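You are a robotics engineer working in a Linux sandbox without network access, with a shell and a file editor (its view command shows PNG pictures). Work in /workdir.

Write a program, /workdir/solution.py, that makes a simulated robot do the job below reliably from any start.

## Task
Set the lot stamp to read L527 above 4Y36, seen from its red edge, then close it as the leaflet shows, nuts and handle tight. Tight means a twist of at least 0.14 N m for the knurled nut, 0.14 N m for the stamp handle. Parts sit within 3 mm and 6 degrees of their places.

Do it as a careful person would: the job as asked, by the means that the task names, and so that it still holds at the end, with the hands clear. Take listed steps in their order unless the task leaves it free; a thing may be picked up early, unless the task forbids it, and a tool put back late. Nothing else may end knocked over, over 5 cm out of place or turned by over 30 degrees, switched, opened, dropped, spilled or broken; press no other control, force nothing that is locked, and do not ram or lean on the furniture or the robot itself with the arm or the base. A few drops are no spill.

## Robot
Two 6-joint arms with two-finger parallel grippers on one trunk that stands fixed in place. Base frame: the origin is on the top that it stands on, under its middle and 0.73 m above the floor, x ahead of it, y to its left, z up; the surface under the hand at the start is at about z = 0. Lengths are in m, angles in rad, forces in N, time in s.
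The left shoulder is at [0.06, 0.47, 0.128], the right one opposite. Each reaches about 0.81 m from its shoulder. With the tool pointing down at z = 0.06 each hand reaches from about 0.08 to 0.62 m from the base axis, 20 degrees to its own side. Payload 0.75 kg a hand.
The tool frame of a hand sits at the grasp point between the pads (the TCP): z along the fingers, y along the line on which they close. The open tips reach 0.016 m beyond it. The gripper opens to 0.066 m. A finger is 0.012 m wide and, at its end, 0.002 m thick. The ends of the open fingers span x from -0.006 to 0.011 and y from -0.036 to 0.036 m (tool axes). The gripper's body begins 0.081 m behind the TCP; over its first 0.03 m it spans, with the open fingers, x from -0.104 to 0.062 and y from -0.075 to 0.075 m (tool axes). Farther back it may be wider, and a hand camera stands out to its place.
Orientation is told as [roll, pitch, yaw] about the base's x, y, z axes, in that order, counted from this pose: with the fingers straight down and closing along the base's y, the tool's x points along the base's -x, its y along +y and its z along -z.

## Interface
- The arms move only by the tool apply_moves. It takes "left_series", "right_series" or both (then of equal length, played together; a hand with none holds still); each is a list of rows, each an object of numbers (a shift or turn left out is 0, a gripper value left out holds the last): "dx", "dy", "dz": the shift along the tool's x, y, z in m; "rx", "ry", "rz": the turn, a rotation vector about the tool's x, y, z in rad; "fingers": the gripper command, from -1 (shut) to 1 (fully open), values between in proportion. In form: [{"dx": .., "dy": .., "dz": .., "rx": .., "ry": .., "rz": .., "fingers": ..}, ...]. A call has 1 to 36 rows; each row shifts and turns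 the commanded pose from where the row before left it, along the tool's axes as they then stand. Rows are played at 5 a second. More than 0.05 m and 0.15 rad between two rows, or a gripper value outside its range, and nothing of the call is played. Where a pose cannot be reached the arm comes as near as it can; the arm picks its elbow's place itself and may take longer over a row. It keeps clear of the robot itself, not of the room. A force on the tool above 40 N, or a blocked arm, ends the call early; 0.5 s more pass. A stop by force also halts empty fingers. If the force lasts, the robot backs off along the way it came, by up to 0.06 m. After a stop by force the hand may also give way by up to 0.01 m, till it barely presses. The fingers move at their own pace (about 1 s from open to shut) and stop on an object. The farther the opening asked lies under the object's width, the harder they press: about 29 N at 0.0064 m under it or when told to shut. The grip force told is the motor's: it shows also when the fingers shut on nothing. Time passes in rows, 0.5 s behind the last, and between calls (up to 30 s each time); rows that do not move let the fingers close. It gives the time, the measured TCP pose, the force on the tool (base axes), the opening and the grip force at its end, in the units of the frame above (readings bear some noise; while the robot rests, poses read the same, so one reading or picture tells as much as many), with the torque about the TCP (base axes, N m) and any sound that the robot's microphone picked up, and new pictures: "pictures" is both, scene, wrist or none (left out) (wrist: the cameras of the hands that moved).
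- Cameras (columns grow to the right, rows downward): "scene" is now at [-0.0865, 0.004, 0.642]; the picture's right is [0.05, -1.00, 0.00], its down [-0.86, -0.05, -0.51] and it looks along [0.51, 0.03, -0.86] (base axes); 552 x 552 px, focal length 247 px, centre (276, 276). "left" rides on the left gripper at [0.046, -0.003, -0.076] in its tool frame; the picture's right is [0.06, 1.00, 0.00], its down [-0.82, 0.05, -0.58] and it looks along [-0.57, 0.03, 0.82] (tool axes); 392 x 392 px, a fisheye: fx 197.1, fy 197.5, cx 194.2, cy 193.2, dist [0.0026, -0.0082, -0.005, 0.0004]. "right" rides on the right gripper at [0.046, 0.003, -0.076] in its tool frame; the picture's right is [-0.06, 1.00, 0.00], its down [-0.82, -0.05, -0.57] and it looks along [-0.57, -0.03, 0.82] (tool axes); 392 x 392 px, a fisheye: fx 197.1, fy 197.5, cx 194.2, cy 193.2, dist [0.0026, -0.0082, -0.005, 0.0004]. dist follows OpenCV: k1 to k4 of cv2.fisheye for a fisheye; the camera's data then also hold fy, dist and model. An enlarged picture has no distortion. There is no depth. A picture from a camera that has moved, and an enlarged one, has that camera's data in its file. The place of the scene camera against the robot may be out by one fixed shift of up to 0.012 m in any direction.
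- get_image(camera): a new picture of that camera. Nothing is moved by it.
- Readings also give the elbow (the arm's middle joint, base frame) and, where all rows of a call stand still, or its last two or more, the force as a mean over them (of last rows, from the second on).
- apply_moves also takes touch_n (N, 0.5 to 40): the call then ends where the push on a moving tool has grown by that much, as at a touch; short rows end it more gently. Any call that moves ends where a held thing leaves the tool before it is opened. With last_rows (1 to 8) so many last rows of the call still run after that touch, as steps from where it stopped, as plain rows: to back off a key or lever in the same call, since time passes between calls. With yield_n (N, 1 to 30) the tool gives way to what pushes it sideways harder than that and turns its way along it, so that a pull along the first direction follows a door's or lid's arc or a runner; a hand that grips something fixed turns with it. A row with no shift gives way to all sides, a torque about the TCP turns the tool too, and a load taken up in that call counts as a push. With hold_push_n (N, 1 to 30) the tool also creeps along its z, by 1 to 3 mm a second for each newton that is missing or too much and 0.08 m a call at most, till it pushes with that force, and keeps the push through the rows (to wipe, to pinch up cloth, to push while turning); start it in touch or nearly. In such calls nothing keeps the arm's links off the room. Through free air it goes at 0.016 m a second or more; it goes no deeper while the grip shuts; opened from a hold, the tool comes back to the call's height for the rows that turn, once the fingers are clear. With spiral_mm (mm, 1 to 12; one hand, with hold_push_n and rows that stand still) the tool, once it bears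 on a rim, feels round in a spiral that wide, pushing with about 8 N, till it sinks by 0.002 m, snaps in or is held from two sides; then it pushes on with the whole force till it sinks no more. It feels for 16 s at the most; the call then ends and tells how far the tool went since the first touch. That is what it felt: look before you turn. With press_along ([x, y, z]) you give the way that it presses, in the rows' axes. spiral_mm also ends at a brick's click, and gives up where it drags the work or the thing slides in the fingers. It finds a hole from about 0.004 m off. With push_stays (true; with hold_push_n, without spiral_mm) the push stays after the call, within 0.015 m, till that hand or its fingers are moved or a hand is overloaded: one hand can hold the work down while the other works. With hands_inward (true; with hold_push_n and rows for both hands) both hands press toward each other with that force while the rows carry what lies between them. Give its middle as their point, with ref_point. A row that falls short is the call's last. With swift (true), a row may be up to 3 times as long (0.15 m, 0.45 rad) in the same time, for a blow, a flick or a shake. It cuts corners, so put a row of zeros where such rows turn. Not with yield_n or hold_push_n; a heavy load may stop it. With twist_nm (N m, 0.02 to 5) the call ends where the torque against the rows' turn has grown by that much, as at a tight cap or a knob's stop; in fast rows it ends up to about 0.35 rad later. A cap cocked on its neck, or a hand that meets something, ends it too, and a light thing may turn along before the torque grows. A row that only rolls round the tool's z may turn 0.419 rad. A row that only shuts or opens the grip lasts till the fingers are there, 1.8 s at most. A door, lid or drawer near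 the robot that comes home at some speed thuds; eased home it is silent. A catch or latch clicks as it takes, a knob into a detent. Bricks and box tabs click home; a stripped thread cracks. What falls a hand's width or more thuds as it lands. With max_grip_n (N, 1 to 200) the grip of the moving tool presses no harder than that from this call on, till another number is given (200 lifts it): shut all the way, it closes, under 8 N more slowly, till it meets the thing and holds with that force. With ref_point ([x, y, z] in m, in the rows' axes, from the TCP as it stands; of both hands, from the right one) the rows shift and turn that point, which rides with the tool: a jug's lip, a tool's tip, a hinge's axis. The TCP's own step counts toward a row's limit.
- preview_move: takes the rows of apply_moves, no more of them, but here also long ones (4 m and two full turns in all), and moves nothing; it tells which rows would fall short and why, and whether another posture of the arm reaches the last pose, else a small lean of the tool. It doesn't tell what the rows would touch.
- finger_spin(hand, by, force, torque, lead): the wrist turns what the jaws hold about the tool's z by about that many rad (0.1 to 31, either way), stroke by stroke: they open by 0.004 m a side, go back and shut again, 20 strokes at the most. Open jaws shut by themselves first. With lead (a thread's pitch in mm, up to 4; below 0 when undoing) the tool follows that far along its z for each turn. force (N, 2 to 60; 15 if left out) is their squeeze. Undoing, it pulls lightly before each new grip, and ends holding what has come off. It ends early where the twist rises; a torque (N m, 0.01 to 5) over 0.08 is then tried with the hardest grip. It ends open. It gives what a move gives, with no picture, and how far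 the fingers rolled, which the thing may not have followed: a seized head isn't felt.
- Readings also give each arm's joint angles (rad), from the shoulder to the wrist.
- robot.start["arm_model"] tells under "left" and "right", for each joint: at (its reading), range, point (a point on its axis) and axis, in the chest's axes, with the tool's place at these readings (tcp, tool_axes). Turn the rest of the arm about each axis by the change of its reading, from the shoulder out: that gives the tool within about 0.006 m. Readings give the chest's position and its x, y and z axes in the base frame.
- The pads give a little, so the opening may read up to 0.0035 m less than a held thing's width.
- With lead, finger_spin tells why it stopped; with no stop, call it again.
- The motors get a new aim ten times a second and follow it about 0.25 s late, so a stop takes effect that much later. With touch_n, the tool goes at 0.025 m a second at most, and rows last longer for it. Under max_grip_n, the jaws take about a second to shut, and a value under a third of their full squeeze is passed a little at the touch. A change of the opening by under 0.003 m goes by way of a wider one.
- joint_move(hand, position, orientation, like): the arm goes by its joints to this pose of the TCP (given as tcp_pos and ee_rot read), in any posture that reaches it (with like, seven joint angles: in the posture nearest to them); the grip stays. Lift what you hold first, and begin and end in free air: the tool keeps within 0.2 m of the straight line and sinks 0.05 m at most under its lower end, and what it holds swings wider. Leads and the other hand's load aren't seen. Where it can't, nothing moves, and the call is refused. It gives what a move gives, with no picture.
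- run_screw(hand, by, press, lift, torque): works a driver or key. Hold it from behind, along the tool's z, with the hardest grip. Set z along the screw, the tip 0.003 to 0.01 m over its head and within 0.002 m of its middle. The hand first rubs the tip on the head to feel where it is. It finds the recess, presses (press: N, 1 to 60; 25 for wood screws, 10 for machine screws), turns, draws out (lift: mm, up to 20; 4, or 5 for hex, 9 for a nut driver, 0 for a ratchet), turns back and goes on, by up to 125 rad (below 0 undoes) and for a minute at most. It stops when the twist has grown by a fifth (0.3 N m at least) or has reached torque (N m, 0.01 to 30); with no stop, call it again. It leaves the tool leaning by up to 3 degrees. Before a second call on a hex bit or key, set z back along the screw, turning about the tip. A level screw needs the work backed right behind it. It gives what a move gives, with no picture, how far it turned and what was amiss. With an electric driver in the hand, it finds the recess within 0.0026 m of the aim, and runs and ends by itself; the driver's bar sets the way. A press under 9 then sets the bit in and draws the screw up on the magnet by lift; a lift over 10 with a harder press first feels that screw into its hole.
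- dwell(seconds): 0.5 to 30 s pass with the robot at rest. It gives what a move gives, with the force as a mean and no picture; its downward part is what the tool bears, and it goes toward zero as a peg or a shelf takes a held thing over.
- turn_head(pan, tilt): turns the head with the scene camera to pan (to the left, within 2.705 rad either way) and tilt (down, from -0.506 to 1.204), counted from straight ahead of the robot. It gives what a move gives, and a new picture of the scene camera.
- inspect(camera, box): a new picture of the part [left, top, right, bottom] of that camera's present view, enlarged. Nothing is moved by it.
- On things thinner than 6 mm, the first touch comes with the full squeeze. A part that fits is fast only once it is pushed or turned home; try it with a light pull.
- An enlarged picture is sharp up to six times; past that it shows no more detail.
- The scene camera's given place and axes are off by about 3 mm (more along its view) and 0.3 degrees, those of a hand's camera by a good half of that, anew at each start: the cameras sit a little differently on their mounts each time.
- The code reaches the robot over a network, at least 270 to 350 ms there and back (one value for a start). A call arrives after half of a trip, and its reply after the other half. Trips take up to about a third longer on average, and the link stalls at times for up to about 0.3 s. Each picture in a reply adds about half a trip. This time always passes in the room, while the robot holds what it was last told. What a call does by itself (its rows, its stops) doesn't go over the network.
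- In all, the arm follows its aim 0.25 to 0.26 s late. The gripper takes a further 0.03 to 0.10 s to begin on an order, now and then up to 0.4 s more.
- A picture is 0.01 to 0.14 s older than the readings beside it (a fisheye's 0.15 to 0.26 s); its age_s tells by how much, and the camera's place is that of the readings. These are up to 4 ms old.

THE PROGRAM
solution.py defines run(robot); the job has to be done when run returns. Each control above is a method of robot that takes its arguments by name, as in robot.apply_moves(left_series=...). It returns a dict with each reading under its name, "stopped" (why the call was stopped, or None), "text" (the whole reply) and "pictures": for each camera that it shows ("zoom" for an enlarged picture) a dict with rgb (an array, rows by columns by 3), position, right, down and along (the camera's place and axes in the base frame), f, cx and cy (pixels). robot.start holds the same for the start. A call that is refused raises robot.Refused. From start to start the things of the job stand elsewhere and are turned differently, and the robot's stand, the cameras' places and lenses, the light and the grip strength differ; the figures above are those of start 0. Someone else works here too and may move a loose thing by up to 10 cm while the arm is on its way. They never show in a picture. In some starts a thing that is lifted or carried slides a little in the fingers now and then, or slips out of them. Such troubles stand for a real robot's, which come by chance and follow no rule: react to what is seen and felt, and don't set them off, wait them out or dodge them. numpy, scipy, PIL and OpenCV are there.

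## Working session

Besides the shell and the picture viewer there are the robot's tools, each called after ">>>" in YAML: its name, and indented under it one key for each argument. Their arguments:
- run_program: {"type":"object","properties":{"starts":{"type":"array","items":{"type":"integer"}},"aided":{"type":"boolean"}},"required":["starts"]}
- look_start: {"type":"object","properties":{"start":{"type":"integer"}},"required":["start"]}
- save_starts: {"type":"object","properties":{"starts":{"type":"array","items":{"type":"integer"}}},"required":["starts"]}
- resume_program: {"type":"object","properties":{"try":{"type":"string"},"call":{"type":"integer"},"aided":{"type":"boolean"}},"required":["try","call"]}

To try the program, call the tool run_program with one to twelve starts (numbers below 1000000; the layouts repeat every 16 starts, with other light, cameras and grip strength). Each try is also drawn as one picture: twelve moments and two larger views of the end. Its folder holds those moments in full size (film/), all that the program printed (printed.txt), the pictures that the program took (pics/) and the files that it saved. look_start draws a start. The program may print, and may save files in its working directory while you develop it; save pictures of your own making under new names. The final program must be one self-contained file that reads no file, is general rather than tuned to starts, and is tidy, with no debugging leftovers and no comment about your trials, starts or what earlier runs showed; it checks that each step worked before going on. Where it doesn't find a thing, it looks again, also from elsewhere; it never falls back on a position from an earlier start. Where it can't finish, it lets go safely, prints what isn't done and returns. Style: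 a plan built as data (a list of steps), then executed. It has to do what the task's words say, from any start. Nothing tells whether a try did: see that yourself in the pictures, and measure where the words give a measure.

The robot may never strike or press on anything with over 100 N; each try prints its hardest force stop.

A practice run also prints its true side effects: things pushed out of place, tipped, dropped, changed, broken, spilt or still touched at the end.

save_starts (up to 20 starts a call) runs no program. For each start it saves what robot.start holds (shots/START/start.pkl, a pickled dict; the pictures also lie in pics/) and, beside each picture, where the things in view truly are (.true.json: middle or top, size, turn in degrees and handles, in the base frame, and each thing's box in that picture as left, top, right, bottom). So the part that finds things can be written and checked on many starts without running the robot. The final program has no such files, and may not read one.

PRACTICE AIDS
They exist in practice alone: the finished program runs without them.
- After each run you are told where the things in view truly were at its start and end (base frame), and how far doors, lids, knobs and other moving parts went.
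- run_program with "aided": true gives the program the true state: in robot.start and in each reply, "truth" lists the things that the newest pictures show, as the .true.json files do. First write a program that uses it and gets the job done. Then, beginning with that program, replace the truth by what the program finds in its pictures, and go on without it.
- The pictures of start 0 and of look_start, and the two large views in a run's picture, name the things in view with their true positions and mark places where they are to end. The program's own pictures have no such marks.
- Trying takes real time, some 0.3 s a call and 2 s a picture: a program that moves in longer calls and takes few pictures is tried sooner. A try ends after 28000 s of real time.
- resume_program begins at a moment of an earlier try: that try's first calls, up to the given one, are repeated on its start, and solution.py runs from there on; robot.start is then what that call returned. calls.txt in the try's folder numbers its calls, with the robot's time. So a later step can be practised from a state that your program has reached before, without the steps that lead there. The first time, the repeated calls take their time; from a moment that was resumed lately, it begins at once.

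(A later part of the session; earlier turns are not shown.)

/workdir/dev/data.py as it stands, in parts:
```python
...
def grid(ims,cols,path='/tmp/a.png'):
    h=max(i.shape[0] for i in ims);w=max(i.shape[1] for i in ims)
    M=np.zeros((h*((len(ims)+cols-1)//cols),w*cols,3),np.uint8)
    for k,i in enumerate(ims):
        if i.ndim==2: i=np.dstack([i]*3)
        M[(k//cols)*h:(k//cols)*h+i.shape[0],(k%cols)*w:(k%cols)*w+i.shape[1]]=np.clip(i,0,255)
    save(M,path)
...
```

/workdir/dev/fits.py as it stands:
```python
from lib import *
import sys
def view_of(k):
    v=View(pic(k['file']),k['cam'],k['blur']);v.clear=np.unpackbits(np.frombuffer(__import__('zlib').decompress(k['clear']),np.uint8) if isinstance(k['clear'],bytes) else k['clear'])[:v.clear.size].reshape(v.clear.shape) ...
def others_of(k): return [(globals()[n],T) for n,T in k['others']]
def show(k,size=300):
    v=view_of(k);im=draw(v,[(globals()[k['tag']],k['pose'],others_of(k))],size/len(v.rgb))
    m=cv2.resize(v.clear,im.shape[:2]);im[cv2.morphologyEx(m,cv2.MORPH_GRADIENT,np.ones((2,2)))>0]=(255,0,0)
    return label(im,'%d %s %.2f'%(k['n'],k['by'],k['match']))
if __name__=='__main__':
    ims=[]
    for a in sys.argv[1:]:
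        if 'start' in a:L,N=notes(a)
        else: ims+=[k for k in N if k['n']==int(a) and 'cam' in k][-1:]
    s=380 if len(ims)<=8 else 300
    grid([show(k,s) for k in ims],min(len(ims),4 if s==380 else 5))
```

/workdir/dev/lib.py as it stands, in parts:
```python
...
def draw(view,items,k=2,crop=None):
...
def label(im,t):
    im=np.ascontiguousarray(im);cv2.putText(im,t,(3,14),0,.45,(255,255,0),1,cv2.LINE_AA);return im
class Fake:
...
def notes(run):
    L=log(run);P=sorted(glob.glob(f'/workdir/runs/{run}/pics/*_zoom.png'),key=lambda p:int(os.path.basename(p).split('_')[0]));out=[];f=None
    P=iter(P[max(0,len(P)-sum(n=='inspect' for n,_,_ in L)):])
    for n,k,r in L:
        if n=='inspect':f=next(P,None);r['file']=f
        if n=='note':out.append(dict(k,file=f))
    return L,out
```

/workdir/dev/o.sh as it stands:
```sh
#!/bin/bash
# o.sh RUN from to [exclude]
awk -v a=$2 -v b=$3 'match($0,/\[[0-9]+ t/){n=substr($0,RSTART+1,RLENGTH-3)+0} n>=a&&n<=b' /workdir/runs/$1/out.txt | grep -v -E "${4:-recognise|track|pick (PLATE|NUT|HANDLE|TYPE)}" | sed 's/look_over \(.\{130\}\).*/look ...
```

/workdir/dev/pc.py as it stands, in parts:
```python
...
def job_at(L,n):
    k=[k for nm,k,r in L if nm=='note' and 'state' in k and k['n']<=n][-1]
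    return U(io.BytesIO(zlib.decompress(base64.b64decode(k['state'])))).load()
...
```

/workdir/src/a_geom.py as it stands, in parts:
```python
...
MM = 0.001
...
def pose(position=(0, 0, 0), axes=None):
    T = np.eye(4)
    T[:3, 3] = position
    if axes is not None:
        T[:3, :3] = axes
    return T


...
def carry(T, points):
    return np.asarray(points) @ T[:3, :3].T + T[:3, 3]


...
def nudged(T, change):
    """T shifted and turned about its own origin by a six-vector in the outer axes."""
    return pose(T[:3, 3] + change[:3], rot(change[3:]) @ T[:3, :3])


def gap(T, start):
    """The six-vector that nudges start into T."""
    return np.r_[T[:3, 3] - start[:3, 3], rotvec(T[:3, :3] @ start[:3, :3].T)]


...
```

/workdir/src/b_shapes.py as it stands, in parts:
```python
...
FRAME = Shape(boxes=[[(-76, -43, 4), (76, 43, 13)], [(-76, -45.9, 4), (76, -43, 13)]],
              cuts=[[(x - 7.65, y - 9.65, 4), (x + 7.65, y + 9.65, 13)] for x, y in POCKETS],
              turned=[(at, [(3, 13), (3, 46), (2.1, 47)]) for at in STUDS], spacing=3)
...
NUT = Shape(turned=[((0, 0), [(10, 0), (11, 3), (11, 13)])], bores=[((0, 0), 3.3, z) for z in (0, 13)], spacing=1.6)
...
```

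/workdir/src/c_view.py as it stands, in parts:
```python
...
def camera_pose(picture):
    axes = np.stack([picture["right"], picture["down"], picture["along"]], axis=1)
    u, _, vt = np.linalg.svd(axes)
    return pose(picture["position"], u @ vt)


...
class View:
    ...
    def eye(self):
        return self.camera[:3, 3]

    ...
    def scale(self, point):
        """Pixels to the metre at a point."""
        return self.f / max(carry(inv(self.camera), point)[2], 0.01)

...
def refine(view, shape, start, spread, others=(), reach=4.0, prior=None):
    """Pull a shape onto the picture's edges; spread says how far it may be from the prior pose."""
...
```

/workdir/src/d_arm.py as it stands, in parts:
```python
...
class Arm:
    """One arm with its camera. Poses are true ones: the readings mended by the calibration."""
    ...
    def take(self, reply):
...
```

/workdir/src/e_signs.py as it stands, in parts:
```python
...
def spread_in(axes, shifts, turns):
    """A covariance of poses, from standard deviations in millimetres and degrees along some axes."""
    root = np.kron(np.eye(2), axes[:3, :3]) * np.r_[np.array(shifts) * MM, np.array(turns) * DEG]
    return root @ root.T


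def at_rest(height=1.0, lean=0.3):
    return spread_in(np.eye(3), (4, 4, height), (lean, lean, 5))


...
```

```bash
cd /workdir/dev; for r in 64 70; do echo "#### $r"; grep -E "^==|stroke|Could" ../runs/018_start$r/out.txt | sed -n '/first nut/,$p' | sed 's/true knurled n//; s/true stamp han//; s/^ *//; s/ t[0-9]*\]/]/; s/stroke //; s/F\[.*\] M/M/' | awk '{printf "%s\n",$0}' | cut -c1-90; done | head -190
```

```text
#### 64
== [462] run down the first nut cpu 72
[502] True roll 2.60 left 5.17 z 38.8 o19.6 M0.04  [254. -30.  47.] y-59 t0
[513] True roll 2.60 left 4.34 z 37.9 o20.6 M0.01  [254. -30.  46.] y2 t0
[524] True roll 2.60 left 3.52 z 37.3 o19.6 M0.02  [255. -30.  45.] y75 t0
[534] True roll 2.60 left 2.69 z 36.3 o20.6 M0.03  [255. -29.  44.] y136 t0
[543] True roll 2.60 left 1.86 z 35.6 o19.6 M-0.01  [255. -29.  43.] y-150 t0
[554] True roll 2.60 left 1.03 z 34.8 o20.6 M0.00  [255. -28.  42.] y-89 t0
[564] True roll 2.60 left 0.20 z 34.1 o19.6 M0.07  [255. -28.  42.] y-15 t0
[574] True roll -2.26 left 0.15 z 33.8 o20.8 M0.03  [255. -29.  42.] y-33 t0
== [577] run down the second nut cpu 77
[614] True roll 2.60 left 5.17 z 39.9 o19.6 M0.05  [ 340. -120.   47.] y61 t0
[624] False roll -2.10 left 5.09 z 39.6 o20.8 M0.00  [ 340. -120.   47.] y33 t0
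[625] True roll -2.60 left 5.17 z 39.7 o20.6 M-0.04  [ 341. -118.   47.] y61 t0
[635] True roll 2.60 left 4.35 z 38.9 o20.8 M0.01  [ 343. -115.   46.] y125 t0
[646] True roll 2.59 left 3.52 z 38.4 o19.2 M0.01  [ 345. -113.   45.] y-163 t0
[657] True roll 2.59 left 2.69 z 37.5 o20.8 M0.08  [ 348. -111.   44.] y-101 t0
[668] True roll 2.60 left 1.86 z 36.8 o19.2 M-0.02  [ 349. -109.   43.] y-29 t0
[679] True roll 2.60 left 1.04 z 35.7 o20.6 M-0.04  [ 351. -107.   42.] y32 t0
[690] True roll 2.60 left 0.21 z 34.8 o19.4 M0.07  [ 352. -104.   42.] y106 t0
Could not run down the second nut: the right arm stopped in row 7 (right hand): the held t
[732] True roll 2.60 left -1.44 z 32.8 o15.6 M-0.15  [363. -79.  41.] y118 t0
Could not run down the second nut: the right arm stopped in row 15 (right hand): the held 
[773] True roll -0.79 left -2.00 z 33.3 o19.6 M0.20  [360. -70.  41.] y121 t0
== [776] tighten the first nut cpu 98
[784] True roll 0.05 left 0.14 z 33.5 o20.4 M-0.06  [249. -14.  42.] y75 t0
[785] True roll 0.25 left 0.11 z 33.5 o19.6 M0.02  [249. -14.  42.] y75 t0
[786] True roll 0.43 left 0.08 z 33.5 o20.0 M0.38  [249. -14.  42.] y74 t0
[787] True roll 0.45 left 0.08 z 33.5 o20.2 M0.26  [249. -14.  42.] y74 t0
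== [790] tighten the second nut cpu 99
[798] True roll 0.03 left -2.00 z 33.4 o19.6 M0.24  [360. -70.  41.] y121 t0
[799] True roll 0.06 left -2.01 z 33.4 o19.6 M0.35  [360. -70.  41.] y121 t0
[800] True roll 0.08 left -2.01 z 33.4 o19.8 M0.47  [360. -70.  41.] y121 t0
== [803] run down the handle cpu 99
[844] True roll 2.60 left 3.97 z 52.6 o36.0 M0.03  [305. -43.  82.] y138 t1
[854] False roll -2.12 left 3.87 z 52.4 o36.2 M-0.05  [305. -43.  82.] y112 t0
[855] True roll -2.61 left 3.97 z 52.5 o36.2 M-0.04  [305. -42.  82.] y140 t1
[865] True roll 2.59 left 2.93 z 51.3 o35.8 M0.02  [305. -42.  81.] y-157 t1
[875] False roll -2.45 left 2.90 z 51.4 o35.0 M-0.03  [305. -43.  81.] y-166 t1
[876] True roll -2.60 left 2.93 z 51.4 o35.0 M-0.08  [305. -42.  81.] y-157 t0
[886] True roll 2.60 left 1.90 z 50.7 o35.2 M0.05  [305. -42.  80.] y-95 t1
[896] False roll -0.04 left 1.39 z 50.1 o35.2 M-0.02  [305. -40.  80.] y120 t1
== [900] tighten the handle cpu 103
[907] True roll 0.04 left 1.38 z 49.8 o36.0 M0.01  [305. -40.  80.] y118 t1
[908] True roll 0.24 left 1.34 z 49.8 o36.0 M0.06  [305. -40.  80.] y107 t1
[909] True roll 0.44 left 1.30 z 49.7 o36.0 M0.04  [305. -40.  80.] y95 t1
[910] True roll 0.63 left 1.26 z 49.7 o36.0 M0.02  [305. -40.  80.] y84 t1
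[911] True roll 0.83 left 1.22 z 49.6 o36.0 M0.07  [305. -40.  79.] y73 t1
[912] True roll 1.01 left 1.19 z 49.6 o36.0 M0.05  [305. -40.  79.] y63 t1
[913] True roll 1.20 left 1.15 z 49.6 o36.0 M0.04  [305. -40.  79.] y51 t1
[914] True roll 1.40 left 1.11 z 49.5 o36.0 M0.07  [305. -40.  79.] y40 t0
[915] True roll 1.59 left 1.07 z 49.5 o36.0 M0.06  [305. -40.  79.] y30 t0
[916] True roll 1.78 left 1.03 z 49.4 o36.0 M0.00  [305. -40.  79.] y18 t1
[917] True roll 1.98 left 0.99 z 49.4 o36.0 M0.07  [305. -40.  79.] y7 t1
[918] True roll 2.16 left 0.96 z 49.4 o36.0 M0.01  [305. -40.  79.] y-3 t1
[919] True roll 2.36 left 0.92 z 49.3 o36.0 M0.06  [305. -40.  79.] y-15 t0
[920] True roll 2.56 left 0.88 z 49.3 o36.0 M0.01  [305. -40.  79.] y-26 t0
[921] True roll 2.76 left 0.84 z 49.3 o36.0 M0.03  [305. -40.  79.] y-37 t0
[930] True roll 0.05 left 0.83 z 49.2 o36.0 M-0.03  [305. -40.  79.] y-40 t0
[931] True roll 0.25 left 0.79 z 49.1 o36.0 M0.05  [305. -40.  79.] y-51 t1
[932] True roll 0.44 left 0.75 z 49.1 o36.0 M0.12  [305. -40.  79.] y-62 t0
[933] True roll 0.58 left 0.72 z 49.1 o36.0 M0.03  [305. -40.  79.] y-71 t1
[934] True roll 0.78 left 0.68 z 49.0 o36.0 M0.04  [305. -40.  79.] y-82 t0
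[935] True roll 0.98 left 0.64 z 49.0 o36.0 M0.00  [305. -40.  79.] y-93 t0
[936] True roll 1.18 left 0.61 z 48.9 o36.0 M0.03  [305. -40.  79.] y-104 t1
[937] True roll 1.37 left 0.57 z 48.9 o36.0 M0.05  [305. -40.  79.] y-115 t1
[938] True roll 1.56 left 0.53 z 48.9 o36.0 M-0.04  [305. -40.  79.] y-127 t1
[939] True roll 1.76 left 0.49 z 48.8 o36.0 M0.02  [305. -40.  79.] y-138 t1
[940] True roll 1.96 left 0.45 z 48.8 o36.0 M0.05  [305. -40.  79.] y-149 t1
[941] True roll 2.16 left 0.41 z 48.8 o36.0 M0.04  [305. -40.  79.] y-161 t1
[942] True roll 2.35 left 0.37 z 48.7 o36.0 M0.02  [305. -40.  79.] y-172 t1
[943] True roll 2.55 left 0.33 z 48.7 o36.0 M0.02  [305. -40.  79.] y177 t1
[944] True roll 2.75 left 0.29 z 48.6 o36.0 M0.00  [305. -40.  79.] y166 t1
[951] True roll 0.05 left 0.28 z 48.7 o36.2 M0.06  [305. -40.  79.] y163 t1
[952] True roll 0.25 left 0.24 z 48.7 o36.2 M0.11  [305. -40.  79.] y152 t1
[953] True roll 0.40 left 0.21 z 48.6 o36.2 M0.07  [305. -40.  78.] y143 t1
[954] True roll 0.58 left 0.18 z 48.6 o36.0 M0.01  [305. -40.  78.] y132 t1
[955] True roll 0.78 left 0.14 z 48.6 o36.0 M0.02  [305. -40.  78.] y121 t1
[956] True roll 0.97 left 0.10 z 48.5 o36.0 M0.05  [305. -40.  78.] y110 t0
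[957] True roll 1.17 left 0.06 z 48.5 o36.0 M-0.01  [305. -40.  78.] y98 t1
[958] True roll 1.37 left 0.02 z 48.4 o36.2 M0.02  [305. -40.  78.] y87 t0
[959] True roll 1.56 left -0.02 z 48.4 o36.0 M0.10  [305. -40.  78.] y76 t1
[960] True roll 1.71 left -0.05 z 48.4 o36.0 M0.20  [305. -40.  78.] y67 t1
[961] True roll 1.78 left -0.06 z 48.4 o36.0 M0.18  [305. -40.  78.] y64 t1
[962] True roll 1.86 left -0.08 z 48.3 o36.2 M0.27  [305. -40.  78.] y59 t1
[963] True roll 1.89 left -0.08 z 48.3 o36.0 M0.28  [305. -40.  78.] y57 t1
#### 70
== [515] run down the first nut cpu 60
[574] True roll 2.60 left 5.17 z 39.1 o19.5 M0.05  [364. -11.  47.] y65 t0
[582] True roll 2.60 left 4.34 z 38.6 o20.8 M0.03  [365. -11.  46.] y126 t0
[591] True roll 2.60 left 3.52 z 37.7 o19.5 M0.06  [365. -11.  45.] y-161 t0
[602] True roll 2.60 left 2.69 z 37.3 o20.8 M-0.01  [365. -11.  44.] y-98 t0
[613] True roll 2.59 left 1.86 z 36.1 o19.5 M0.04  [366. -10.  43.] y-25 t0
[624] True roll 2.60 left 1.04 z 35.3 o20.8 M0.02  [367.  -9.  43.] y37 t0
[635] True roll 2.59 left 0.21 z 34.8 o19.5 M0.04  [367.  -9.  42.] y110 t0
[645] True roll -2.24 left 0.15 z 34.6 o20.8 M0.01  [367.  -9.  42.] y90 t0
== [648] run down the second nut cpu 64
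Could not run down the second nut: the nut is not where it was.
Could not run down the second nut: the right arm stopped in row 9 (right hand): the held t
[783] True roll 2.59 left 5.17 z 39.9 o20.8 M0.07  [ 361. -133.   47.] y-136 t0
[790] False roll -1.73 left 5.03 z 39.4 o19.8 M-0.07  [ 361. -133.   46.] y171 t0
[791] True roll -2.62 left 5.18 z 39.5 o19.8 M-0.01  [ 361. -133.   47.] y-138 t0
[801] True roll 2.58 left 4.35 z 38.8 o19.5 M0.03  [ 361. -132.   46.] y-77 t0
[812] True roll 2.57 left 3.52 z 38.0 o19.5 M0.02  [ 363. -132.   45.] y13 t0
[823] True roll 2.58 left 2.70 z 37.3 o20.8 M0.01  [ 364. -131.   44.] y75 t0
[834] True roll 2.57 left 1.87 z 36.3 o19.5 M0.04  [ 365. -131.   43.] y148 t0
[845] True roll 2.58 left 1.04 z 36.0 o19.5 M-0.03  [ 367. -130.   43.] y-167 t0
[856] True roll 2.58 left 0.21 z 34.5 o19.5 M0.04  [ 369. -129.   42.] y-122 t0
[866] False roll -0.26 left -0.16 z 34.8 o19.5 M-0.12  [ 370. -129.   41.] y85 t0
== [870] tighten the first nut cpu 93
[877] True roll 0.05 left 0.14 z 34.3 o20.8 M0.06  [368.  -5.  42.] y91 t0
[878] True roll 0.25 left 0.11 z 34.2 o20.8 M0.08  [368.  -5.  42.] y80 t0
[879] True roll 0.42 left 0.08 z 34.2 o20.8 M0.06  [368.  -5.  42.] y70 t0
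[880] True roll 0.62 left 0.05 z 34.2 o20.8 M0.05  [368.  -5.  42.] y59 t0
[881] True roll 0.81 left 0.02 z 34.2 o20.8 M0.08  [368.  -5.  42.] y48 t0
[882] True roll 0.98 left -0.01 z 34.1 o20.8 M0.12  [368.  -5.  42.] y38 t0
[883] True roll 1.13 left -0.03 z 34.1 o20.8 M0.14  [368.  -5.  41.] y30 t0
[884] True roll 1.25 left -0.05 z 34.1 o20.8 M0.19  [368.  -5.  41.] y25 t0
[885] True roll 1.34 left -0.06 z 34.1 o21.1 M0.15  [368.  -5.  41.] y24 t0
[886] True roll 1.46 left -0.08 z 34.1 o20.8 M0.07  [368.  -5.  41.] y24 t0
[887] True roll 1.65 left -0.11 z 34.0 o20.0 M-0.02  [368.  -5.  41.] y24 t0
[888] True roll 1.84 left -0.14 z 34.0 o19.5 M0.17  [368.  -4.  41.] y19 t0
[889] True roll 1.94 left -0.16 z 34.0 o19.5 M0.17  [368.  -4.  41.] y13 t0
[890] True roll 2.04 left -0.17 z 34.0 o19.5 M0.13  [368.  -4.  41.] y9 t0
[891] True roll 2.16 left -0.19 z 33.9 o19.8 M0.21  [369.  -4.  41.] y2 t0
[892] True roll 2.22 left -0.20 z 33.9 o19.8 M0.23  [369.  -4.  41.] y-2 t0
[893] True roll 2.26 left -0.21 z 33.9 o19.8 M0.17  [369.  -4.  41.] y-4 t0
[894] True roll 2.36 left -0.22 z 33.9 o19.8 M0.27  [369.  -4.  41.] y-9 t0
[895] True roll 2.39 left -0.23 z 33.9 o19.8 M0.25  [369.  -4.  41.] y-11 t0
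== [898] tighten the second nut cpu 93
[907] True roll 0.04 left -0.17 z 34.4 o20.8 M0.11  [ 370. -128.   41.] y84 t0
[908] True roll 0.19 left -0.19 z 34.4 o21.1 M0.13  [ 370. -128.   41.] y84 t0
[909] True roll 0.33 left -0.22 z 34.3 o20.5 M0.08  [ 370. -128.   41.] y84 t0
[910] True roll 0.51 left -0.24 z 34.3 o19.5 M0.09  [ 370. -128.   41.] y84 t0
[911] True roll 0.67 left -0.27 z 34.3 o20.0 M0.31  [ 370. -128.   41.] y84 t0
[912] True roll 0.70 left -0.27 z 34.3 o20.3 M0.29  [ 370. -128.   41.] y83 t0
== [915] run down the handle cpu 94
[995] True roll 2.60 left 3.97 z 52.0 o35.9 M0.07  [370. -66.  82.] y75 t0
[1006] True roll 2.60 left 2.93 z 51.3 o35.9 M0.08  [371. -66.  81.] y140 t0
[1016] False roll -2.19 left 2.85 z 51.2 o36.1 M-0.06  [370. -66.  81.] y117 t0
[1017] True roll -2.61 left 2.93 z 51.3 o36.4 M-0.05  [371. -66.  81.] y141 t0
[1026] False roll -1.55 left 2.72 z 51.0 o35.1 M-0.04  [371. -66.  81.] y80 t0
[1027] True roll -2.61 left 2.93 z 51.2 o35.1 M-0.08  [370. -66.  81.] y141 t0
[1037] True roll 2.58 left 1.90 z 50.0 o35.1 M0.07  [371. -66.  80.] y-156 t0
[1048] True roll 2.58 left 0.87 z 49.2 o34.6 M0.01  [371. -65.  79.] y-89 t0
[1059] False roll 2.42 left -0.14 z 48.2 o34.6 M-0.20  [371. -65.  78.] y-1 t0
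== [1063] tighten the handle cpu 98
[1072] True roll 0.03 left -0.14 z 48.0 o36.4 M0.39  [371. -65.  78.] y-1 t0
[1073] True roll 0.06 left -0.15 z 48.0 o36.4 M0.34  [371. -65.  78.] y-1 t0
```

```bash
cd /workdir/dev; cat > t49.py <<'E'
from pc import *
for run in ['018_start76','018_start75','018_start69','018_start64','018_start70','018_start67']:
    L=log(run)
    for n in (200,450):
        J=job_at(L,n)
        for h in J.hands:print(run[-2:],n,h.name[0],(h.friction.state.T*1e3).round().astype(int).tolist())
L=log('018_start75');A={n:Arm(Fake(L),n) for n in('left','right')};D=[]
for nm,k,r in L:
    if nm in('apply_moves','joint_move'):
        for a in A.values():a.take(r)
        last=(r['time'],len(k.get('left_series',[])))
    if nm=='inspect' and k['camera']=='left':
        a=A['left'];D.append((a.reading,camera_pose(r['pictures']['zoom']),r['n'],last,r))
print(D[0][4].keys(),D[0][4]['text'][:300],D[0][4]['pictures'])
def f(x):return np.array([gap(C,nudged(np.eye(4),x[:6])@R@nudged(np.eye(4),x[6:])@a.read_mount)*[1,1,1,.2,.2,.2] for R,C,*_ in D]).ravel()/MM
s=least_squares(lambda x:np.r_[f(x),x*10],np.zeros(12),loss='soft_l1',f_scale=.2,x_scale=1e-3);e=f(s.x).reshape(-1,6)
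by={k['n']:k.get('by') for nm,k,r in L if nm=='note' and 'by' in k}
for (R,C,c,last,r),v in list(zip(D,e))[10:60]:print(c,by.get(c),last,v[:3].round(1))
E
python3 t49.py
```

```text
76 200 l [[-3, -11, -9, 1, 0, -4], [3, 15, 8, 4, 4, 5]]
76 200 r [[-2, -17, -10, 0, 3, -3], [3, 16, 4, 3, 3, 3]]
76 450 l [[-2, -25, 4, -1, -9, 1], [4, 17, 5, 5, 2, 4]]
76 450 r [[8, -9, -3, 2, -10, 8], [1, 16, 10, 2, 6, 3]]
75 200 l [[1, -16, -7, 0, 0, 0], [1, 17, 8, 2, 4, 2]]
75 200 r [[-6, -14, -5, 0, 1, -1], [3, 14, 5, 3, 2, 2]]
75 450 l [[-1, -25, -1, 1, 3, -8], [1, 16, 9, 3, 4, 3]]
75 450 r [[-6, -14, -5, 0, 1, -1], [3, 14, 5, 3, 2, 2]]
69 200 l [[1, -19, -4, 1, -1, -3], [4, 17, 8, 3, 3, 4]]
69 200 r [[-4, -15, -3, 2, 4, -3], [3, 15, 7, 3, 3, 4]]
69 450 l [[5, -10, -8, 2, -1, 8], [1, 18, 6, 1, 3, 1]]
69 450 r [[2, -17, -10, 3, 4, 0], [3, 17, 8, 2, 2, 3]]
64 200 l [[2, -13, -7, 3, 3, 4], [2, 16, 7, 2, 5, 3]]
64 200 r [[0, -19, -2, 7, -3, -5], [3, 17, 6, 3, 2, 3]]
64 450 l [[6, -11, -14, -1, 9, 9], [1, 14, 6, 1, 2, 1]]
64 450 r [[0, -16, -8, 5, 1, -2], [3, 15, 8, 3, 4, 3]]
70 200 l [[7, -14, -9, -3, -1, 4], [4, 20, 5, 3, 3, 3]]
70 200 r [[1, -23, 1, -2, -1, 1], [3, 17, 8, 2, 5, 4]]
70 450 l [[-2, -18, -4, 1, 0, -2], [4, 17, 9, 3, 5, 5]]
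70 450 r [[2, -23, -5, -2, 1, 6], [2, 14, 3, 3, 3, 2]]
67 200 l [[-1, -20, -2, -1, -2, -2], [2, 17, 8, 2, 2, 3]]
67 200 r [[-5, -11, -9, 6, -6, -5], [3, 19, 14, 4, 5, 3]]
67 450 l [[0, -19, -10, 0, 8, -2], [1, 17, 8, 2, 6, 4]]
67 450 r [[-5, -11, -9, 6, -6, -5], [3, 19, 14, 4, 5, 3]]
dict_keys(['stopped', 'text', '1.13 times; it has an f, cx and cy of its own', 'truth', 'n', 'pictures']) 1.13 times; it has an f, cx and cy of its own {'zoom': {'position': array([0.17, 0.19, 0.26]), 'right': array([ 0.91,  0.42, -0.01]), 'down': array([ 0.35, -0.74,  0.57]), 'along': array([ 0.24, -0.52, -0.82]), 'f': 223.1, 'cx': 192.8, 'cy': 217.3, 'age_s': 0.226}}
67 pick (172.7, 9) [-0.   0.2 -0. ]
69 pick (174.8, 4) [-0.4  0.1  0.1]
75 examine_held (190.0, 33) [-0.   0.3 -0.3]
82 pick (204.5, 21) [-0.1  0.2 -0.2]
84 pick (206.9, 5) [-0.1  0.5 -0.7]
92 examine_held (221.0, 16) [-0.2  0.9 -0.2]
93 examine_stamp (221.0, 16) [-0.2  1.  -0.3]
107 examine_stamp (241.1, 8) [-0.4  0.3 -0.2]
108 sits (241.1, 8) [-0.4  0.2 -0. ]
110 recognise (248.6, 27) [ 0.1 -0.2 -0.3]
112 pick (254.9, 23) [ 0.4  0.3 -0.2]
114 pick (257.0, 4) [0.5 0.1 0. ]
123 examine_held (273.6, 24) [ 0.1  0.3 -0.2]
124 examine_stamp (273.6, 24) [ 0.1  0.4 -0.3]
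143 examine_held (298.0, 5) [ 0.2  0.2 -0.5]
144 examine_stamp (298.0, 5) [ 0.1  0.3 -0.5]
167 examine_stamp (328.8, 8) [-0.   0.1 -0.2]
168 sits (328.8, 8) [ 0.1 -0.1  0.1]
171 recognise (340.0, 4) [ 0.1  0.1 -0.1]
173 pick (342.8, 7) [ 0.1 -0.   0.2]
175 pick (345.0, 4) [-0.  -0.1  0.1]
181 examine_held (359.7, 32) [-0.2  0.2 -0.5]
182 examine_stamp (359.7, 32) [-0.2  0.2 -0.7]
192 examine_stamp (374.9, 8) [-0.1 -0.2 -0. ]
193 sits (374.9, 8) [ 0.  -0.4  0.3]
195 recognise (381.4, 22) [-0.1 -0.3 -0.1]
197 pick (386.3, 17) [ 0.2  0.4 -0.1]
199 pick (388.5, 4) [-0.1  0.2 -0.1]
207 examine_held (406.0, 34) [-0.1 -0.  -0.4]
208 examine_stamp (406.0, 34) [-0.1  0.1 -0.6]
221 examine_stamp (425.0, 8) [ 0.1 -0.1  0.1]
222 sits (425.0, 8) [ 0.1 -0.3  0.4]
224 recognise (431.2, 19) [-0.1  0.1 -0.1]
226 pick (438.2, 27) [ 0.   0.2 -0.1]
228 pick (440.4, 4) [-0.1  0.2 -0.2]
234 examine_held (455.9, 36) [ 0.1 -0.  -0.3]
235 examine_stamp (455.9, 36) [-0.   0.1 -0.5]
247 examine_stamp (473.3, 8) [0.  0.1 0.1]
248 sits (473.3, 8) [ 0.1 -0.   0.4]
250 recognise (478.8, 17) [-0.2  0.1 -0.1]
252 recognise (485.2, 22) [-0.2 -0.1  0.2]
254 pick (494.4, 33) [-0.   0.1 -0.1]
281 recognise (535.5, 26) [-0.1 -0.1 -0.3]
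283 recognise (541.9, 23) [-0.1 -0.2 -0.1]
285 pick (551.0, 32) [0.  0.3 0.2]
287 pick (553.1, 4) [0.3 0.  0.1]
294 examine_held (570.5, 4) [-0.2  0.3 -1.3]
301 recognise (584.9, 20) [-0.1  0.3 -0.6]
303 pick (591.0, 19) [-0.1  0.2 -0.2]
305 pick (593.1, 4) [-0.1  0.1 -0.3]
```

```bash
cd /workdir/dev; cat > t50.py <<'E'
from fits import *
res={o:[] for o in(0,-.5,-1)}
for run in ['018_start76','018_start75','018_start69','018_start64','018_start70','018_start67']:
    L,N=notes(run);N=[k for k in N if 'cam' in k];c=0
    for a,b in zip(N,N[1:]):
        if a['by']=='examine_held' and a['tag']=='TYPE' and b['by']=='examine_stamp' and b['n']==a['n']+1:
            c+=1
            if c>9:break
            for o in res:
                va,vb=view_of(a),view_of(b);va.centre+=o+.5;vb.centre+=o+.5
                va.blur=1.3;va.smooth=cv2.GaussianBlur(va.rgb,(0,0),1.3)
                w=refine(vb,FRAME,b['pose'],at_rest(2,.15),others_of(b))
                s=refine(va,FRAME,w.pose,spread_in(np.eye(3),(1,1,.01),(.01,.01,.01)),others_of(b),reach=8)
                res[o].append(np.r_[int(run[-2:]),a['cam'][:3,:3].T@gap(s.pose,w.pose)[:3]/MM,s.match,s.count,w.match,w.pose[2,3]/MM,vb.f])
for o,r in res.items():
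    r=np.array(r);print(o,np.median(r[:,1:],0),r[:,1:3].std(0))
    for k in sorted(set(r[:,0])):print('   ',k,np.median(r[r[:,0]==k,1:],0),r[r[:,0]==k,1:3].std(0))
E
python3 t50.py
```

```text
0 [  0.13   0.16   0.11   0.67  49.     0.72  -0.85 143.6 ] [0.18 0.18]
    64.0 [  0.05   0.09   0.07   0.63  41.5    0.71  -1.48 202.85] [0.18 0.27]
    67.0 [  0.15   0.18   0.13   0.64  49.     0.7    1.03 165.8 ] [0.16 0.11]
    69.0 [  0.16   0.16   0.11   0.66  47.     0.71  -0.22 148.  ] [0.24 0.13]
    70.0 [  0.15   0.18   0.12   0.7   46.     0.7   -0.21 168.45] [0.09 0.25]
    75.0 [  0.17   0.16   0.11   0.71  45.     0.76  -3.11 142.3 ] [0.22 0.08]
    76.0 [  0.16   0.17   0.12   0.72  60.     0.73  -3.34 139.3 ] [0.08 0.06]
-0.5 [ -0.12  -0.12  -0.08   0.67  48.     0.73  -0.58 143.6 ] [0.18 0.17]
    64.0 [ -0.07  -0.13  -0.09   0.63  41.     0.72  -1.13 202.85] [0.15 0.23]
    67.0 [ -0.11  -0.07  -0.05   0.66  48.5    0.71   1.33 165.8 ] [0.17 0.09]
    69.0 [ -0.02  -0.13  -0.09   0.67  47.     0.71   0.04 148.  ] [0.16 0.15]
    70.0 [ -0.12   0.01   0.01   0.72  46.     0.72   0.14 168.45] [0.06 0.22]
    75.0 [ -0.1   -0.05  -0.04   0.72  43.     0.75  -2.86 142.3 ] [0.23 0.06]
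    76.0 [ -0.29  -0.19  -0.15   0.71  59.     0.74  -2.85 139.3 ] [0.09 0.06]
-1 [ -0.44  -0.32  -0.23   0.65  48.     0.73  -0.55 143.6 ] [0.23 0.24]
    64.0 [ -0.29  -0.35  -0.25   0.62  41.     0.73  -0.83 202.85] [0.12 0.35]
    67.0 [ -0.41  -0.3   -0.21   0.67  48.     0.7    1.58 165.8 ] [0.17 0.09]
    69.0 [ -0.29  -0.32  -0.23   0.65  47.     0.72   0.44 148.  ] [0.2  0.23]
    70.0 [ -0.44  -0.22  -0.16   0.74  46.     0.72   0.43 168.45] [0.09 0.23]
    75.0 [ -0.45  -0.27  -0.19   0.71  43.     0.75  -2.6  142.3 ] [0.26 0.1 ]
    76.0 [ -0.75  -0.58  -0.42   0.63  60.     0.73  -2.43 139.3 ] [0.13 0.14]
```

```bash
cd /workdir/dev; ./o.sh 018_start70 440 572 | cut -c1-125; ./o.sh 018_start70 648 782 | cut -c1-125;  ./o.sh 018_start70 915 990 | cut -c1-125
```

```text
[441] examine_stamp FRAME m0.74 n353 [-0.31 -0.85 0.57 | -0.15 0.03 0.07]
[442] sits TYPE m0.88 n74 [1.14 1.00 -1.26 | 0.35 -0.53 0.12]
[442] sits True type L true letter l  [385. -40.  15.] y-91 t0
[443] examine_stamp FRAME m0.74 n354 [-0.09 0.02 0.59 | -0.13 0.01 -0.04]
[444] sits TYPE m0.87 n74 [0.53 0.36 -1.64 | 0.28 -0.58 0.20]
[444] sits True type 5 true five type [384. -63.  15.] y-91 t0
[445] examine_stamp FRAME m0.74 n355 [0.08 0.01 0.54 | -0.15 0.02 0.03]
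[446] sits TYPE m0.84 n74 [1.21 0.76 -1.21 | 0.18 -0.59 0.41]
[446] sits True type 2 true two type [384. -86.  15.] y-91 t0
[447] examine_stamp FRAME m0.73 n356 [-0.06 0.01 0.55 | -0.15 0.03 0.01]
[448] sits TYPE m0.91 n66 [0.48 -0.21 -1.06 | 0.08 -0.71 0.09]
[448] sits True type 7 true seven typ [ 383. -109.   15.] y-91 t0
[449] examine_stamp FRAME m0.73 n356 [0.33 -0.09 0.06 | 0.05 0.03 0.28]
[450] sits TYPE m0.89 n66 [0.78 1.16 -0.66 | -0.01 -0.40 -0.09]
[450] sits True type 4 true four type [341. -39.  15.] y-91 t0
[451] examine_stamp FRAME m0.73 n355 [-0.11 0.08 0.37 | -0.16 0.03 -0.27]
[452] sits TYPE m0.89 n66 [0.55 1.01 -1.37 | 0.49 -0.36 0.22]
[452] sits True type Y true letter y  [340. -62.  15.] y-91 t0
[453] examine_stamp FRAME m0.74 n355 [-0.03 0.02 0.43 | -0.15 0.02 0.00]
[454] sits TYPE m0.80 n66 [0.50 0.69 -0.85 | 0.51 -0.51 0.55]
[454] sits True type 3 true three typ [340. -85.  15.] y-91 t0
[455] examine_stamp FRAME m0.73 n356 [0.28 -0.16 -0.15 | 0.06 0.05 0.30]
[456] sits TYPE m0.99 n50 [0.26 0.78 0.07 | 0.01 -0.02 -0.29]
[456] sits True type 6 true six type [ 340. -108.   15.] y-91 t0
== [456] put on the back plate cpu 55
[458] scout right back plate [ 339. -415.   24.] y116 t2 true stamp bac [ 336. -416.   24.] y116 t0
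[458] first_leg back plate [ 339. -415.   24.] y116 t2 right c0.2 side 8 lean 2,0 FIT
[466] pick o25.5 F[ 0.   0.7 -7.9] M0.06[-0.61 -0.03 -1.46 | 0.11 -0.09 -0.01]
[468] examine_held PLATE m0.75 n239 [-0.34 0.32 0.28 | 0.44 -0.61 -0.06]
[469] examine_stamp FRAME m0.56 n362 [-0.41 0.30 0.06 | -0.02 0.08 -0.26]
[471] aim [-0.02 -0.05 0.00 | -0.17 0.24 -0.01] z3.3
[475] push_home back plate True [1.08 1.26 4.18 | -0.22 0.28 0.08] o25.5 F[-2.6 -3.1 13.5] M0.09
[479] sits PLATE m0.87 n259 [1.00 1.23 4.64 | -0.16 -0.00 0.07]
[479] sits False back plate true stamp bac [363. -73.  49.] y89 t0
[481] scout right back plate [366. -72.  49.] y89 t1 true stamp bac [363. -73.  49.] y89 t0
[482] sits PLATE m0.78 n243 [0.98 1.28 4.29 | -0.17 0.60 0.02]
[482] sits False back plate true stamp bac [363. -73.  49.] y89 t0
[484] scout right back plate [366. -72.  49.] y89 t1 true stamp bac [363. -73.  49.] y89 t0
[484] first_leg back plate [366. -72.  49.] y89 t1 right c0.3 side 8 lean 1,0 FIT
[492] pick o25.2 F[-0.6 -1.1 -7.3] M0.02[0.19 0.06 -2.03 | -0.26 0.01 -0.07]
[494] examine_held PLATE m0.76 n243 [-0.24 0.19 -3.78 | -0.08 -0.50 -0.21]
[495] examine_stamp FRAME m0.57 n355 [-0.03 0.03 0.08 | -0.01 0.09 0.02]
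[507] aim [-0.21 -0.22 0.01 | -0.49 0.59 -0.12] z6.3
[511] push_home back plate True [0.99 1.16 2.33 | -1.29 1.23 0.13] o25.5 F[ -8.1 -11.2   6.6] M0.06
[515] sits PLATE m0.83 n207 [0.71 0.70 0.54 | 0.43 -0.19 -0.02]
[515] sits True back plate true stamp bac [363. -73.  45.] y89 t0
== [515] run down the first nut cpu 60
[517] scout right nut [ 454. -263.   15.] y0 t0  [ 452. -264.   15.] y119 t0
[517] first_leg nut [ 454. -263.   15.] y0 t0 right c0.6 side 8 lean 0,0 FIT
[526] pick o21.1 F[-0.5  0.  -6.4] M0.02[-0.46 -0.04 -1.21 | 0.30 -0.26 0.15]
[528] examine_held NUT m0.86 n67 [0.10 0.23 -0.63 | -0.07 0.21 -0.00]
[529] examine_stamp PLATE m0.62 n198 [0.69 0.72 0.08 | -0.17 -0.03 -0.24]
[530] sight STUD m0.61 n82 [-1.01 0.06 -0.01 | -0.02 -0.01 0.00]
[544] aim [-1.50 -2.19 0.01 | -0.97 0.71 -0.11] z8.2
[545] push_home nut False [-0.97 -1.62 12.27 | -0.77 0.64 -0.12] o21.1 F[-0.2 -0.1  4.7] M-0.04
[557] aim [0.31 -0.70 0.00 | -0.40 0.33 -0.00] z3.6
[559] push_home nut True [0.15 -0.91 6.57 | -0.77 0.64 -0.02] o21.1 F[-4.8 -7.   7.4] M0.01
[563] examine_stamp PLATE m0.67 n222 [-0.09 -0.21 0.31 | -0.18 -0.07 0.14]
[564] sits NUT m0.76 n87 [-0.78 0.54 0.78 | 0.42 -0.37 0.04]
[564] sits True nut  [363. -12.  47.] y-3 t0
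== [648] run down the second nut cpu 64
[650] scout right nut [ 182. -242.   14.] y0 t0  [ 179. -243.   15.] y66 t0
[650] first_leg nut [ 182. -242.   14.] y0 t0 right c0.1 side 8 lean 0,0 FIT
Could not run down the second nut: the nut is not where it was.
[674] look_over frame [367. -67.  26.] y-93 t0; handle [ 116. -135.   29.] y-1 t0; nut [ 217. -306.   15.] y-0 t0; type 8 [33
[676] scout right nut [ 217. -306.   15.] y0 t1  [ 214. -307.   15.] y68 t0
[676] first_leg nut [ 217. -306.   15.] y0 t1 right c0.1 side 8 lean 1,0 FIT
[685] pick o20.8 F[-0.1 -0.7 -6.6] M0.02[1.40 0.01 -0.25 | -0.04 -0.01 -0.27]
[686] take stopped in row 9 (right hand): the held thing left the tool
Could not run down the second nut: the right arm stopped in row 9 (right hand): the held thing left the tool
[711] look_over frame [367. -67.  26.] y-93 t0; handle [ 116. -135.   29.] y-2 t0; nut [ 213. -330.   19.] y-106 t90; type 8 
[714] scout right nut [ 214. -330.   19.] y73 t90  [ 211. -331.   18.] y-16 t90
[714] first_leg nut [ 214. -330.   19.] y73 t90 right c68.6 side 8 lean 0,0 [0.27 0.  ]
[723] pick o19.5 F[ 0.5  0.7 -6.8] M0.03[-0.78 0.00 0.00 | 0.27 -0.11 -0.03]
[725] examine_held NUT m0.72 n68 [-0.21 -0.01 0.13 | -0.02 0.04 -0.08]
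[730] set_down done
[730] first_leg nut [265.   0.  11.] y-150 t90 left c10.6 side 8 lean 60,30 [ 0.26 -0.  ]
[743] pick o19.8 F[ 0.8  0.9 -5.2] M-0.19[0.58 -0.02 0.61 | -0.04 -0.10 0.41]
[746] examine_held NUT m0.87 n39 [-0.10 0.77 0.77 | -0.21 0.50 -0.01]
[751] set_down done
[751] first_leg nut [265.   0.   6.] y30 t0 right c0.2 side 8 lean 0,0 FIT
[762] pick o20.8 F[ 0.3 -0.9 -5.2] M0.00[-0.26 0.02 -0.35 | -0.14 0.19 -0.31]
[764] examine_held NUT m0.90 n65 [-0.26 -0.20 -0.13 | 0.14 -0.13 0.00]
[765] examine_stamp PLATE m0.75 n130 [-2.37 -4.44 0.20 | -0.03 -0.01 0.22]
[766] sight STUD m0.65 n82 [-1.00 0.95 -0.01 | -0.00 -0.01 0.00]
[769] aim [-0.27 -0.17 0.00 | -0.24 0.26 0.40] z2.9
[771] push_home nut True [-0.58 -0.16 6.49 | -0.56 0.58 0.68] o20.8 F[-7.1 -8.   8.6] M-0.02
[775] examine_stamp PLATE m0.71 n152 [0.24 2.15 0.36 | 0.03 0.01 0.03]
[776] sits NUT m0.75 n87 [-1.08 -1.11 0.73 | -0.27 0.20 0.00]
[776] sits True nut  [ 360. -133.   47.] y157 t0
== [915] run down the handle cpu 94
[917] scout right handle [ 116. -135.   26.] y0 t1  [ 113. -136.   29.] y42 t0
[917] first_leg handle [ 116. -135.   26.] y0 t1 right c0.0 side 8 lean 1,0 FIT
[926] pick o36.4 F[ 0.   0.  -5.9] M-0.05[0.20 0.12 0.62 | -0.17 0.19 0.21]
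[928] examine_held HANDLE m0.60 n101 [-0.40 -0.08 1.05 | 0.20 0.20 -0.00]
[929] examine_stamp PLATE m0.71 n199 [-2.96 -0.01 -0.60 | 0.13 -0.07 3.12]
[936] aim [0.12 0.15 0.00 | -0.05 0.23 0.24] z5.0
[937] push_home handle False [1.29 1.10 13.31 | 0.35 -0.09 0.24] o36.4 F[-3.5 -2.5  4.7] M-0.01
[950] aim [-1.59 -1.18 0.00 | -0.41 0.31 0.13] z5.6
[951] push_home handle False [-1.03 -0.63 12.61 | -0.26 0.12 0.07] o36.4 F[-2.2 -2.7  2.3] M-0.01
[954] examine_held HANDLE m0.54 n100 [0.11 0.20 -0.01 | 0.31 -0.15 0.00]
[955] examine_stamp PLATE m0.72 n201 [0.21 0.02 -0.39 | 0.18 -0.03 -0.02]
[962] aim [0.15 0.04 0.01 | -0.48 0.33 -0.06] z6.6
[963] push_home handle False [1.00 1.18 12.91 | -0.25 0.08 -0.06] o36.4 F[-7.4 -9.9  3.4] M-0.01
[968] aim [-0.05 0.19 0.00 | -0.55 -0.28 0.17] z3.4
[969] push_home handle False [1.23 0.57 12.98 | -0.25 -0.51 0.17] o36.4 F[-2.6 -4.3  7.1] M0.01
[972] examine_held HANDLE m0.54 n101 [-0.13 -0.12 0.11 | -0.10 0.13 -0.00]
[973] examine_stamp PLATE m0.72 n194 [-0.04 -0.21 -0.55 | 0.17 -0.04 0.01]
[978] aim [-0.13 -0.19 0.01 | -0.17 0.11 -0.19] z6.4
[980] push_home handle True [-1.70 -0.04 6.50 | -0.61 0.56 -0.08] o36.4 F[ -8.4 -12.7   4.2] M-0.01
[984] examine_stamp PLATE m0.94 n123 [-0.46 0.45 0.43 | 0.03 -0.01 0.32]
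[985] sits HANDLE m0.58 n113 [0.15 -0.00 -0.06 | -0.37 -0.48 -0.01]
[985] sits True handle  [370. -66.  83.] y12 t0
```

```bash
cd /workdir/dev; grep -E "NUT|nut" ../runs/018_start67/out.txt | grep -v -E "stroke|track" | sed 's/look_over \(.\{130\}\).*/look_over \1/; s/^ *//' | cut -c1-130 | head -48
```

```text
[68 t133] look_over frame [430.  96.  26.] y-61 t0; back plate [ 447. -209.   27.] y84 t0; handle [ 472. -399.   29.] y0 t0; nut [
[430 t799] look_over frame [431.  96.  26.] y-61 t0; back plate [ 426. -152.   27.] y89 t0; handle [ 472. -399.   29.] y0 t0; nut 
== [488 t934] run down the first nut cpu 75
[490 t940] recognise NUT m0.78 n85 [-0.38 -0.22 1.80 | -0.33 -0.14 -0.00]
[490 t940] recognise NUT m0.16 n111 [7.78 10.59 1.22 | 0.15 0.15 -95.05]
[490 t940] scout left nut [224.   7.   8.] y-0 t0 true knurled n [223.   8.   7.] y169 t0
[490 t940] first_leg nut [224.   7.   8.] y-0 t0 left c0.1 side 8 lean 0,0 FIT
[492 t943] pick NUT m0.68 n87 [-0.11 -0.05 -0.16 | 0.18 -0.12 0.11]
[494 t946] pick NUT m0.72 n87 [0.05 0.43 -0.18 | 0.05 0.04 0.01]
Could not run down the first nut: the left arm stopped in row 9 (left hand): the held thing left the tool; the commanded pose is n
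[524 t975] look_over frame [431. 100.  26.] y-61 t0; handle [ 472. -399.   29.] y0 t0; nut [ 125. -259.    7.] y-0 t0; nut [201. -
[526 t998] recognise NUT m0.65 n86 [7.41 4.92 -2.86 | 0.67 0.22 0.00]
[526 t998] recognise NUT m0.25 n112 [12.77 -5.73 -1.95 | 0.02 -0.02 83.13]
[526 t998] scout right nut [209. -27.   4.] y0 t1 true knurled n [200. -31.   7.] y126 t180
[526 t998] first_leg nut [209. -27.   4.] y0 t1 left c4.2 side 3 lean 1,0 FIT
[529 t1016] pick NUT m0.55 n84 [-6.48 -4.72 1.74 | 0.04 -0.15 -0.18]
[531 t1018] pick NUT m0.62 n86 [-0.21 -0.24 0.15 | -0.32 -0.00 0.03]
[542 t1037] examine_held NUT m0.78 n61 [-0.14 -0.15 -0.19 | -0.45 -0.15 0.00]
[549 t1047] push_home nut True [0.11 0.14 4.76 | 0.79 0.68 0.10] o19.5 F[-6.5  5.8  1.6] M0.01
[554 t1052] sits NUT m0.37 n86 [-1.40 1.91 -0.88 | 0.43 -0.27 0.00]
[554 t1052] sits True nut true knurled n [398. 151.  42.] y126 t180
== [654 t1322] run down the second nut cpu 88
[658 t1339] recognise NUT m0.80 n87 [8.39 5.75 0.37 | 0.42 -0.01 0.00]
[658 t1339] recognise NUT m0.20 n78 [23.51 -0.30 -0.05 | 0.33 -0.12 140.65]
[658 t1339] scout right nut [ 133. -253.    7.] y0 t0 true knurled n [ 124. -257.    7.] y47 t0
[658 t1339] first_leg nut [ 133. -253.    7.] y0 t0 right c9.0 side 8 lean 0,0 [0.26 0.  ]
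[660 t1344] pick NUT m0.75 n87 [-0.33 -0.07 -0.27 | -0.34 -0.02 -0.02]
[662 t1347] pick NUT m0.75 n87 [-0.03 0.04 0.07 | -0.16 0.00 -0.01]
[672 t1365] examine_held NUT m0.89 n64 [0.08 0.36 -0.44 | 0.29 0.01 0.00]
[677 t1375] first_leg nut [265.   0.   6.] y0 t0 left c6.0 side 8 lean 15,15 FIT
[680 t1393] pick NUT m0.68 n105 [-6.85 -5.40 1.90 | -0.16 -0.08 -0.00]
[682 t1395] pick NUT m0.64 n104 [0.10 -0.05 -0.28 | -0.01 -0.06 0.01]
[692 t1412] examine_held NUT m0.77 n72 [-0.54 0.51 0.17 | 0.21 0.04 0.00]
Could not run down the second nut: the back plate is not where it was.
[719 t1442] look_over frame [434. 100.  26.] y-63 t0; handle [ 472. -399.   29.] y0 t0; nut [268.  -3.   7.] y0 t0; type 8 [386. 3
[721 t1463] recognise NUT m0.77 n86 [5.69 4.92 -0.26 | 0.33 -0.24 -0.00]
[721 t1463] recognise NUT m0.22 n110 [2.31 8.85 -3.74 | -0.03 -0.32 -11.56]
[721 t1463] scout right nut [273.   2.   6.] y-0 t0 true knurled n [265.  -2.   7.] y53 t0
[721 t1463] first_leg nut [273.   2.   6.] y-0 t0 left c6.2 side 8 lean 15,15 FIT
[724 t1481] pick NUT m0.73 n105 [-6.90 -5.05 1.69 | -0.23 -0.09 -0.14]
[726 t1484] pick NUT m0.75 n104 [-0.16 -0.14 0.08 | -0.28 0.02 -0.15]
[734 t1500] examine_held NUT m0.77 n68 [-2.41 1.34 -0.04 | 0.28 -0.00 -0.00]
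Could not run down the second nut: the back plate is not where it was.
[763 t1539] look_over frame [432. 102.  26.] y-62 t0; handle [ 472. -399.   29.] y0 t0; nut [265.  -1.   7.] y0 t0; type 8 [386. 3
[766 t1564] recognise NUT m0.72 n87 [5.82 4.65 -0.50 | 0.26 0.34 0.00]
[766 t1564] recognise NUT m0.22 n112 [14.96 8.98 1.63 | 0.58 0.33 -120.48]
[766 t1564] scout right nut [271.   4.   6.] y0 t0 true knurled n [263.   0.   7.] y143 t0
[766 t1564] first_leg nut [271.   4.   6.] y0 t0 left c6.2 side 8 lean 15,15 FIT
```

```bash
cd /workdir/dev; cat > t51.py <<'E'
from fits import *
L,N=notes('018_start67');ims=[]
for n in (490,494,658,662,672,526,529,531,542,554):
    k=[k for k in N if k['n']==n and 'cam' in k][0];v=view_of(k);c=carry(k['pose'],NUT.middle);h=int(v.scale(c)*.018)
    ims.append(label(cv2.resize(draw(v,[],2,(c,h)),(300,300)),str(n)))
grid(ims,5)
E
python3 t51.py
```

```text
(no output)
```

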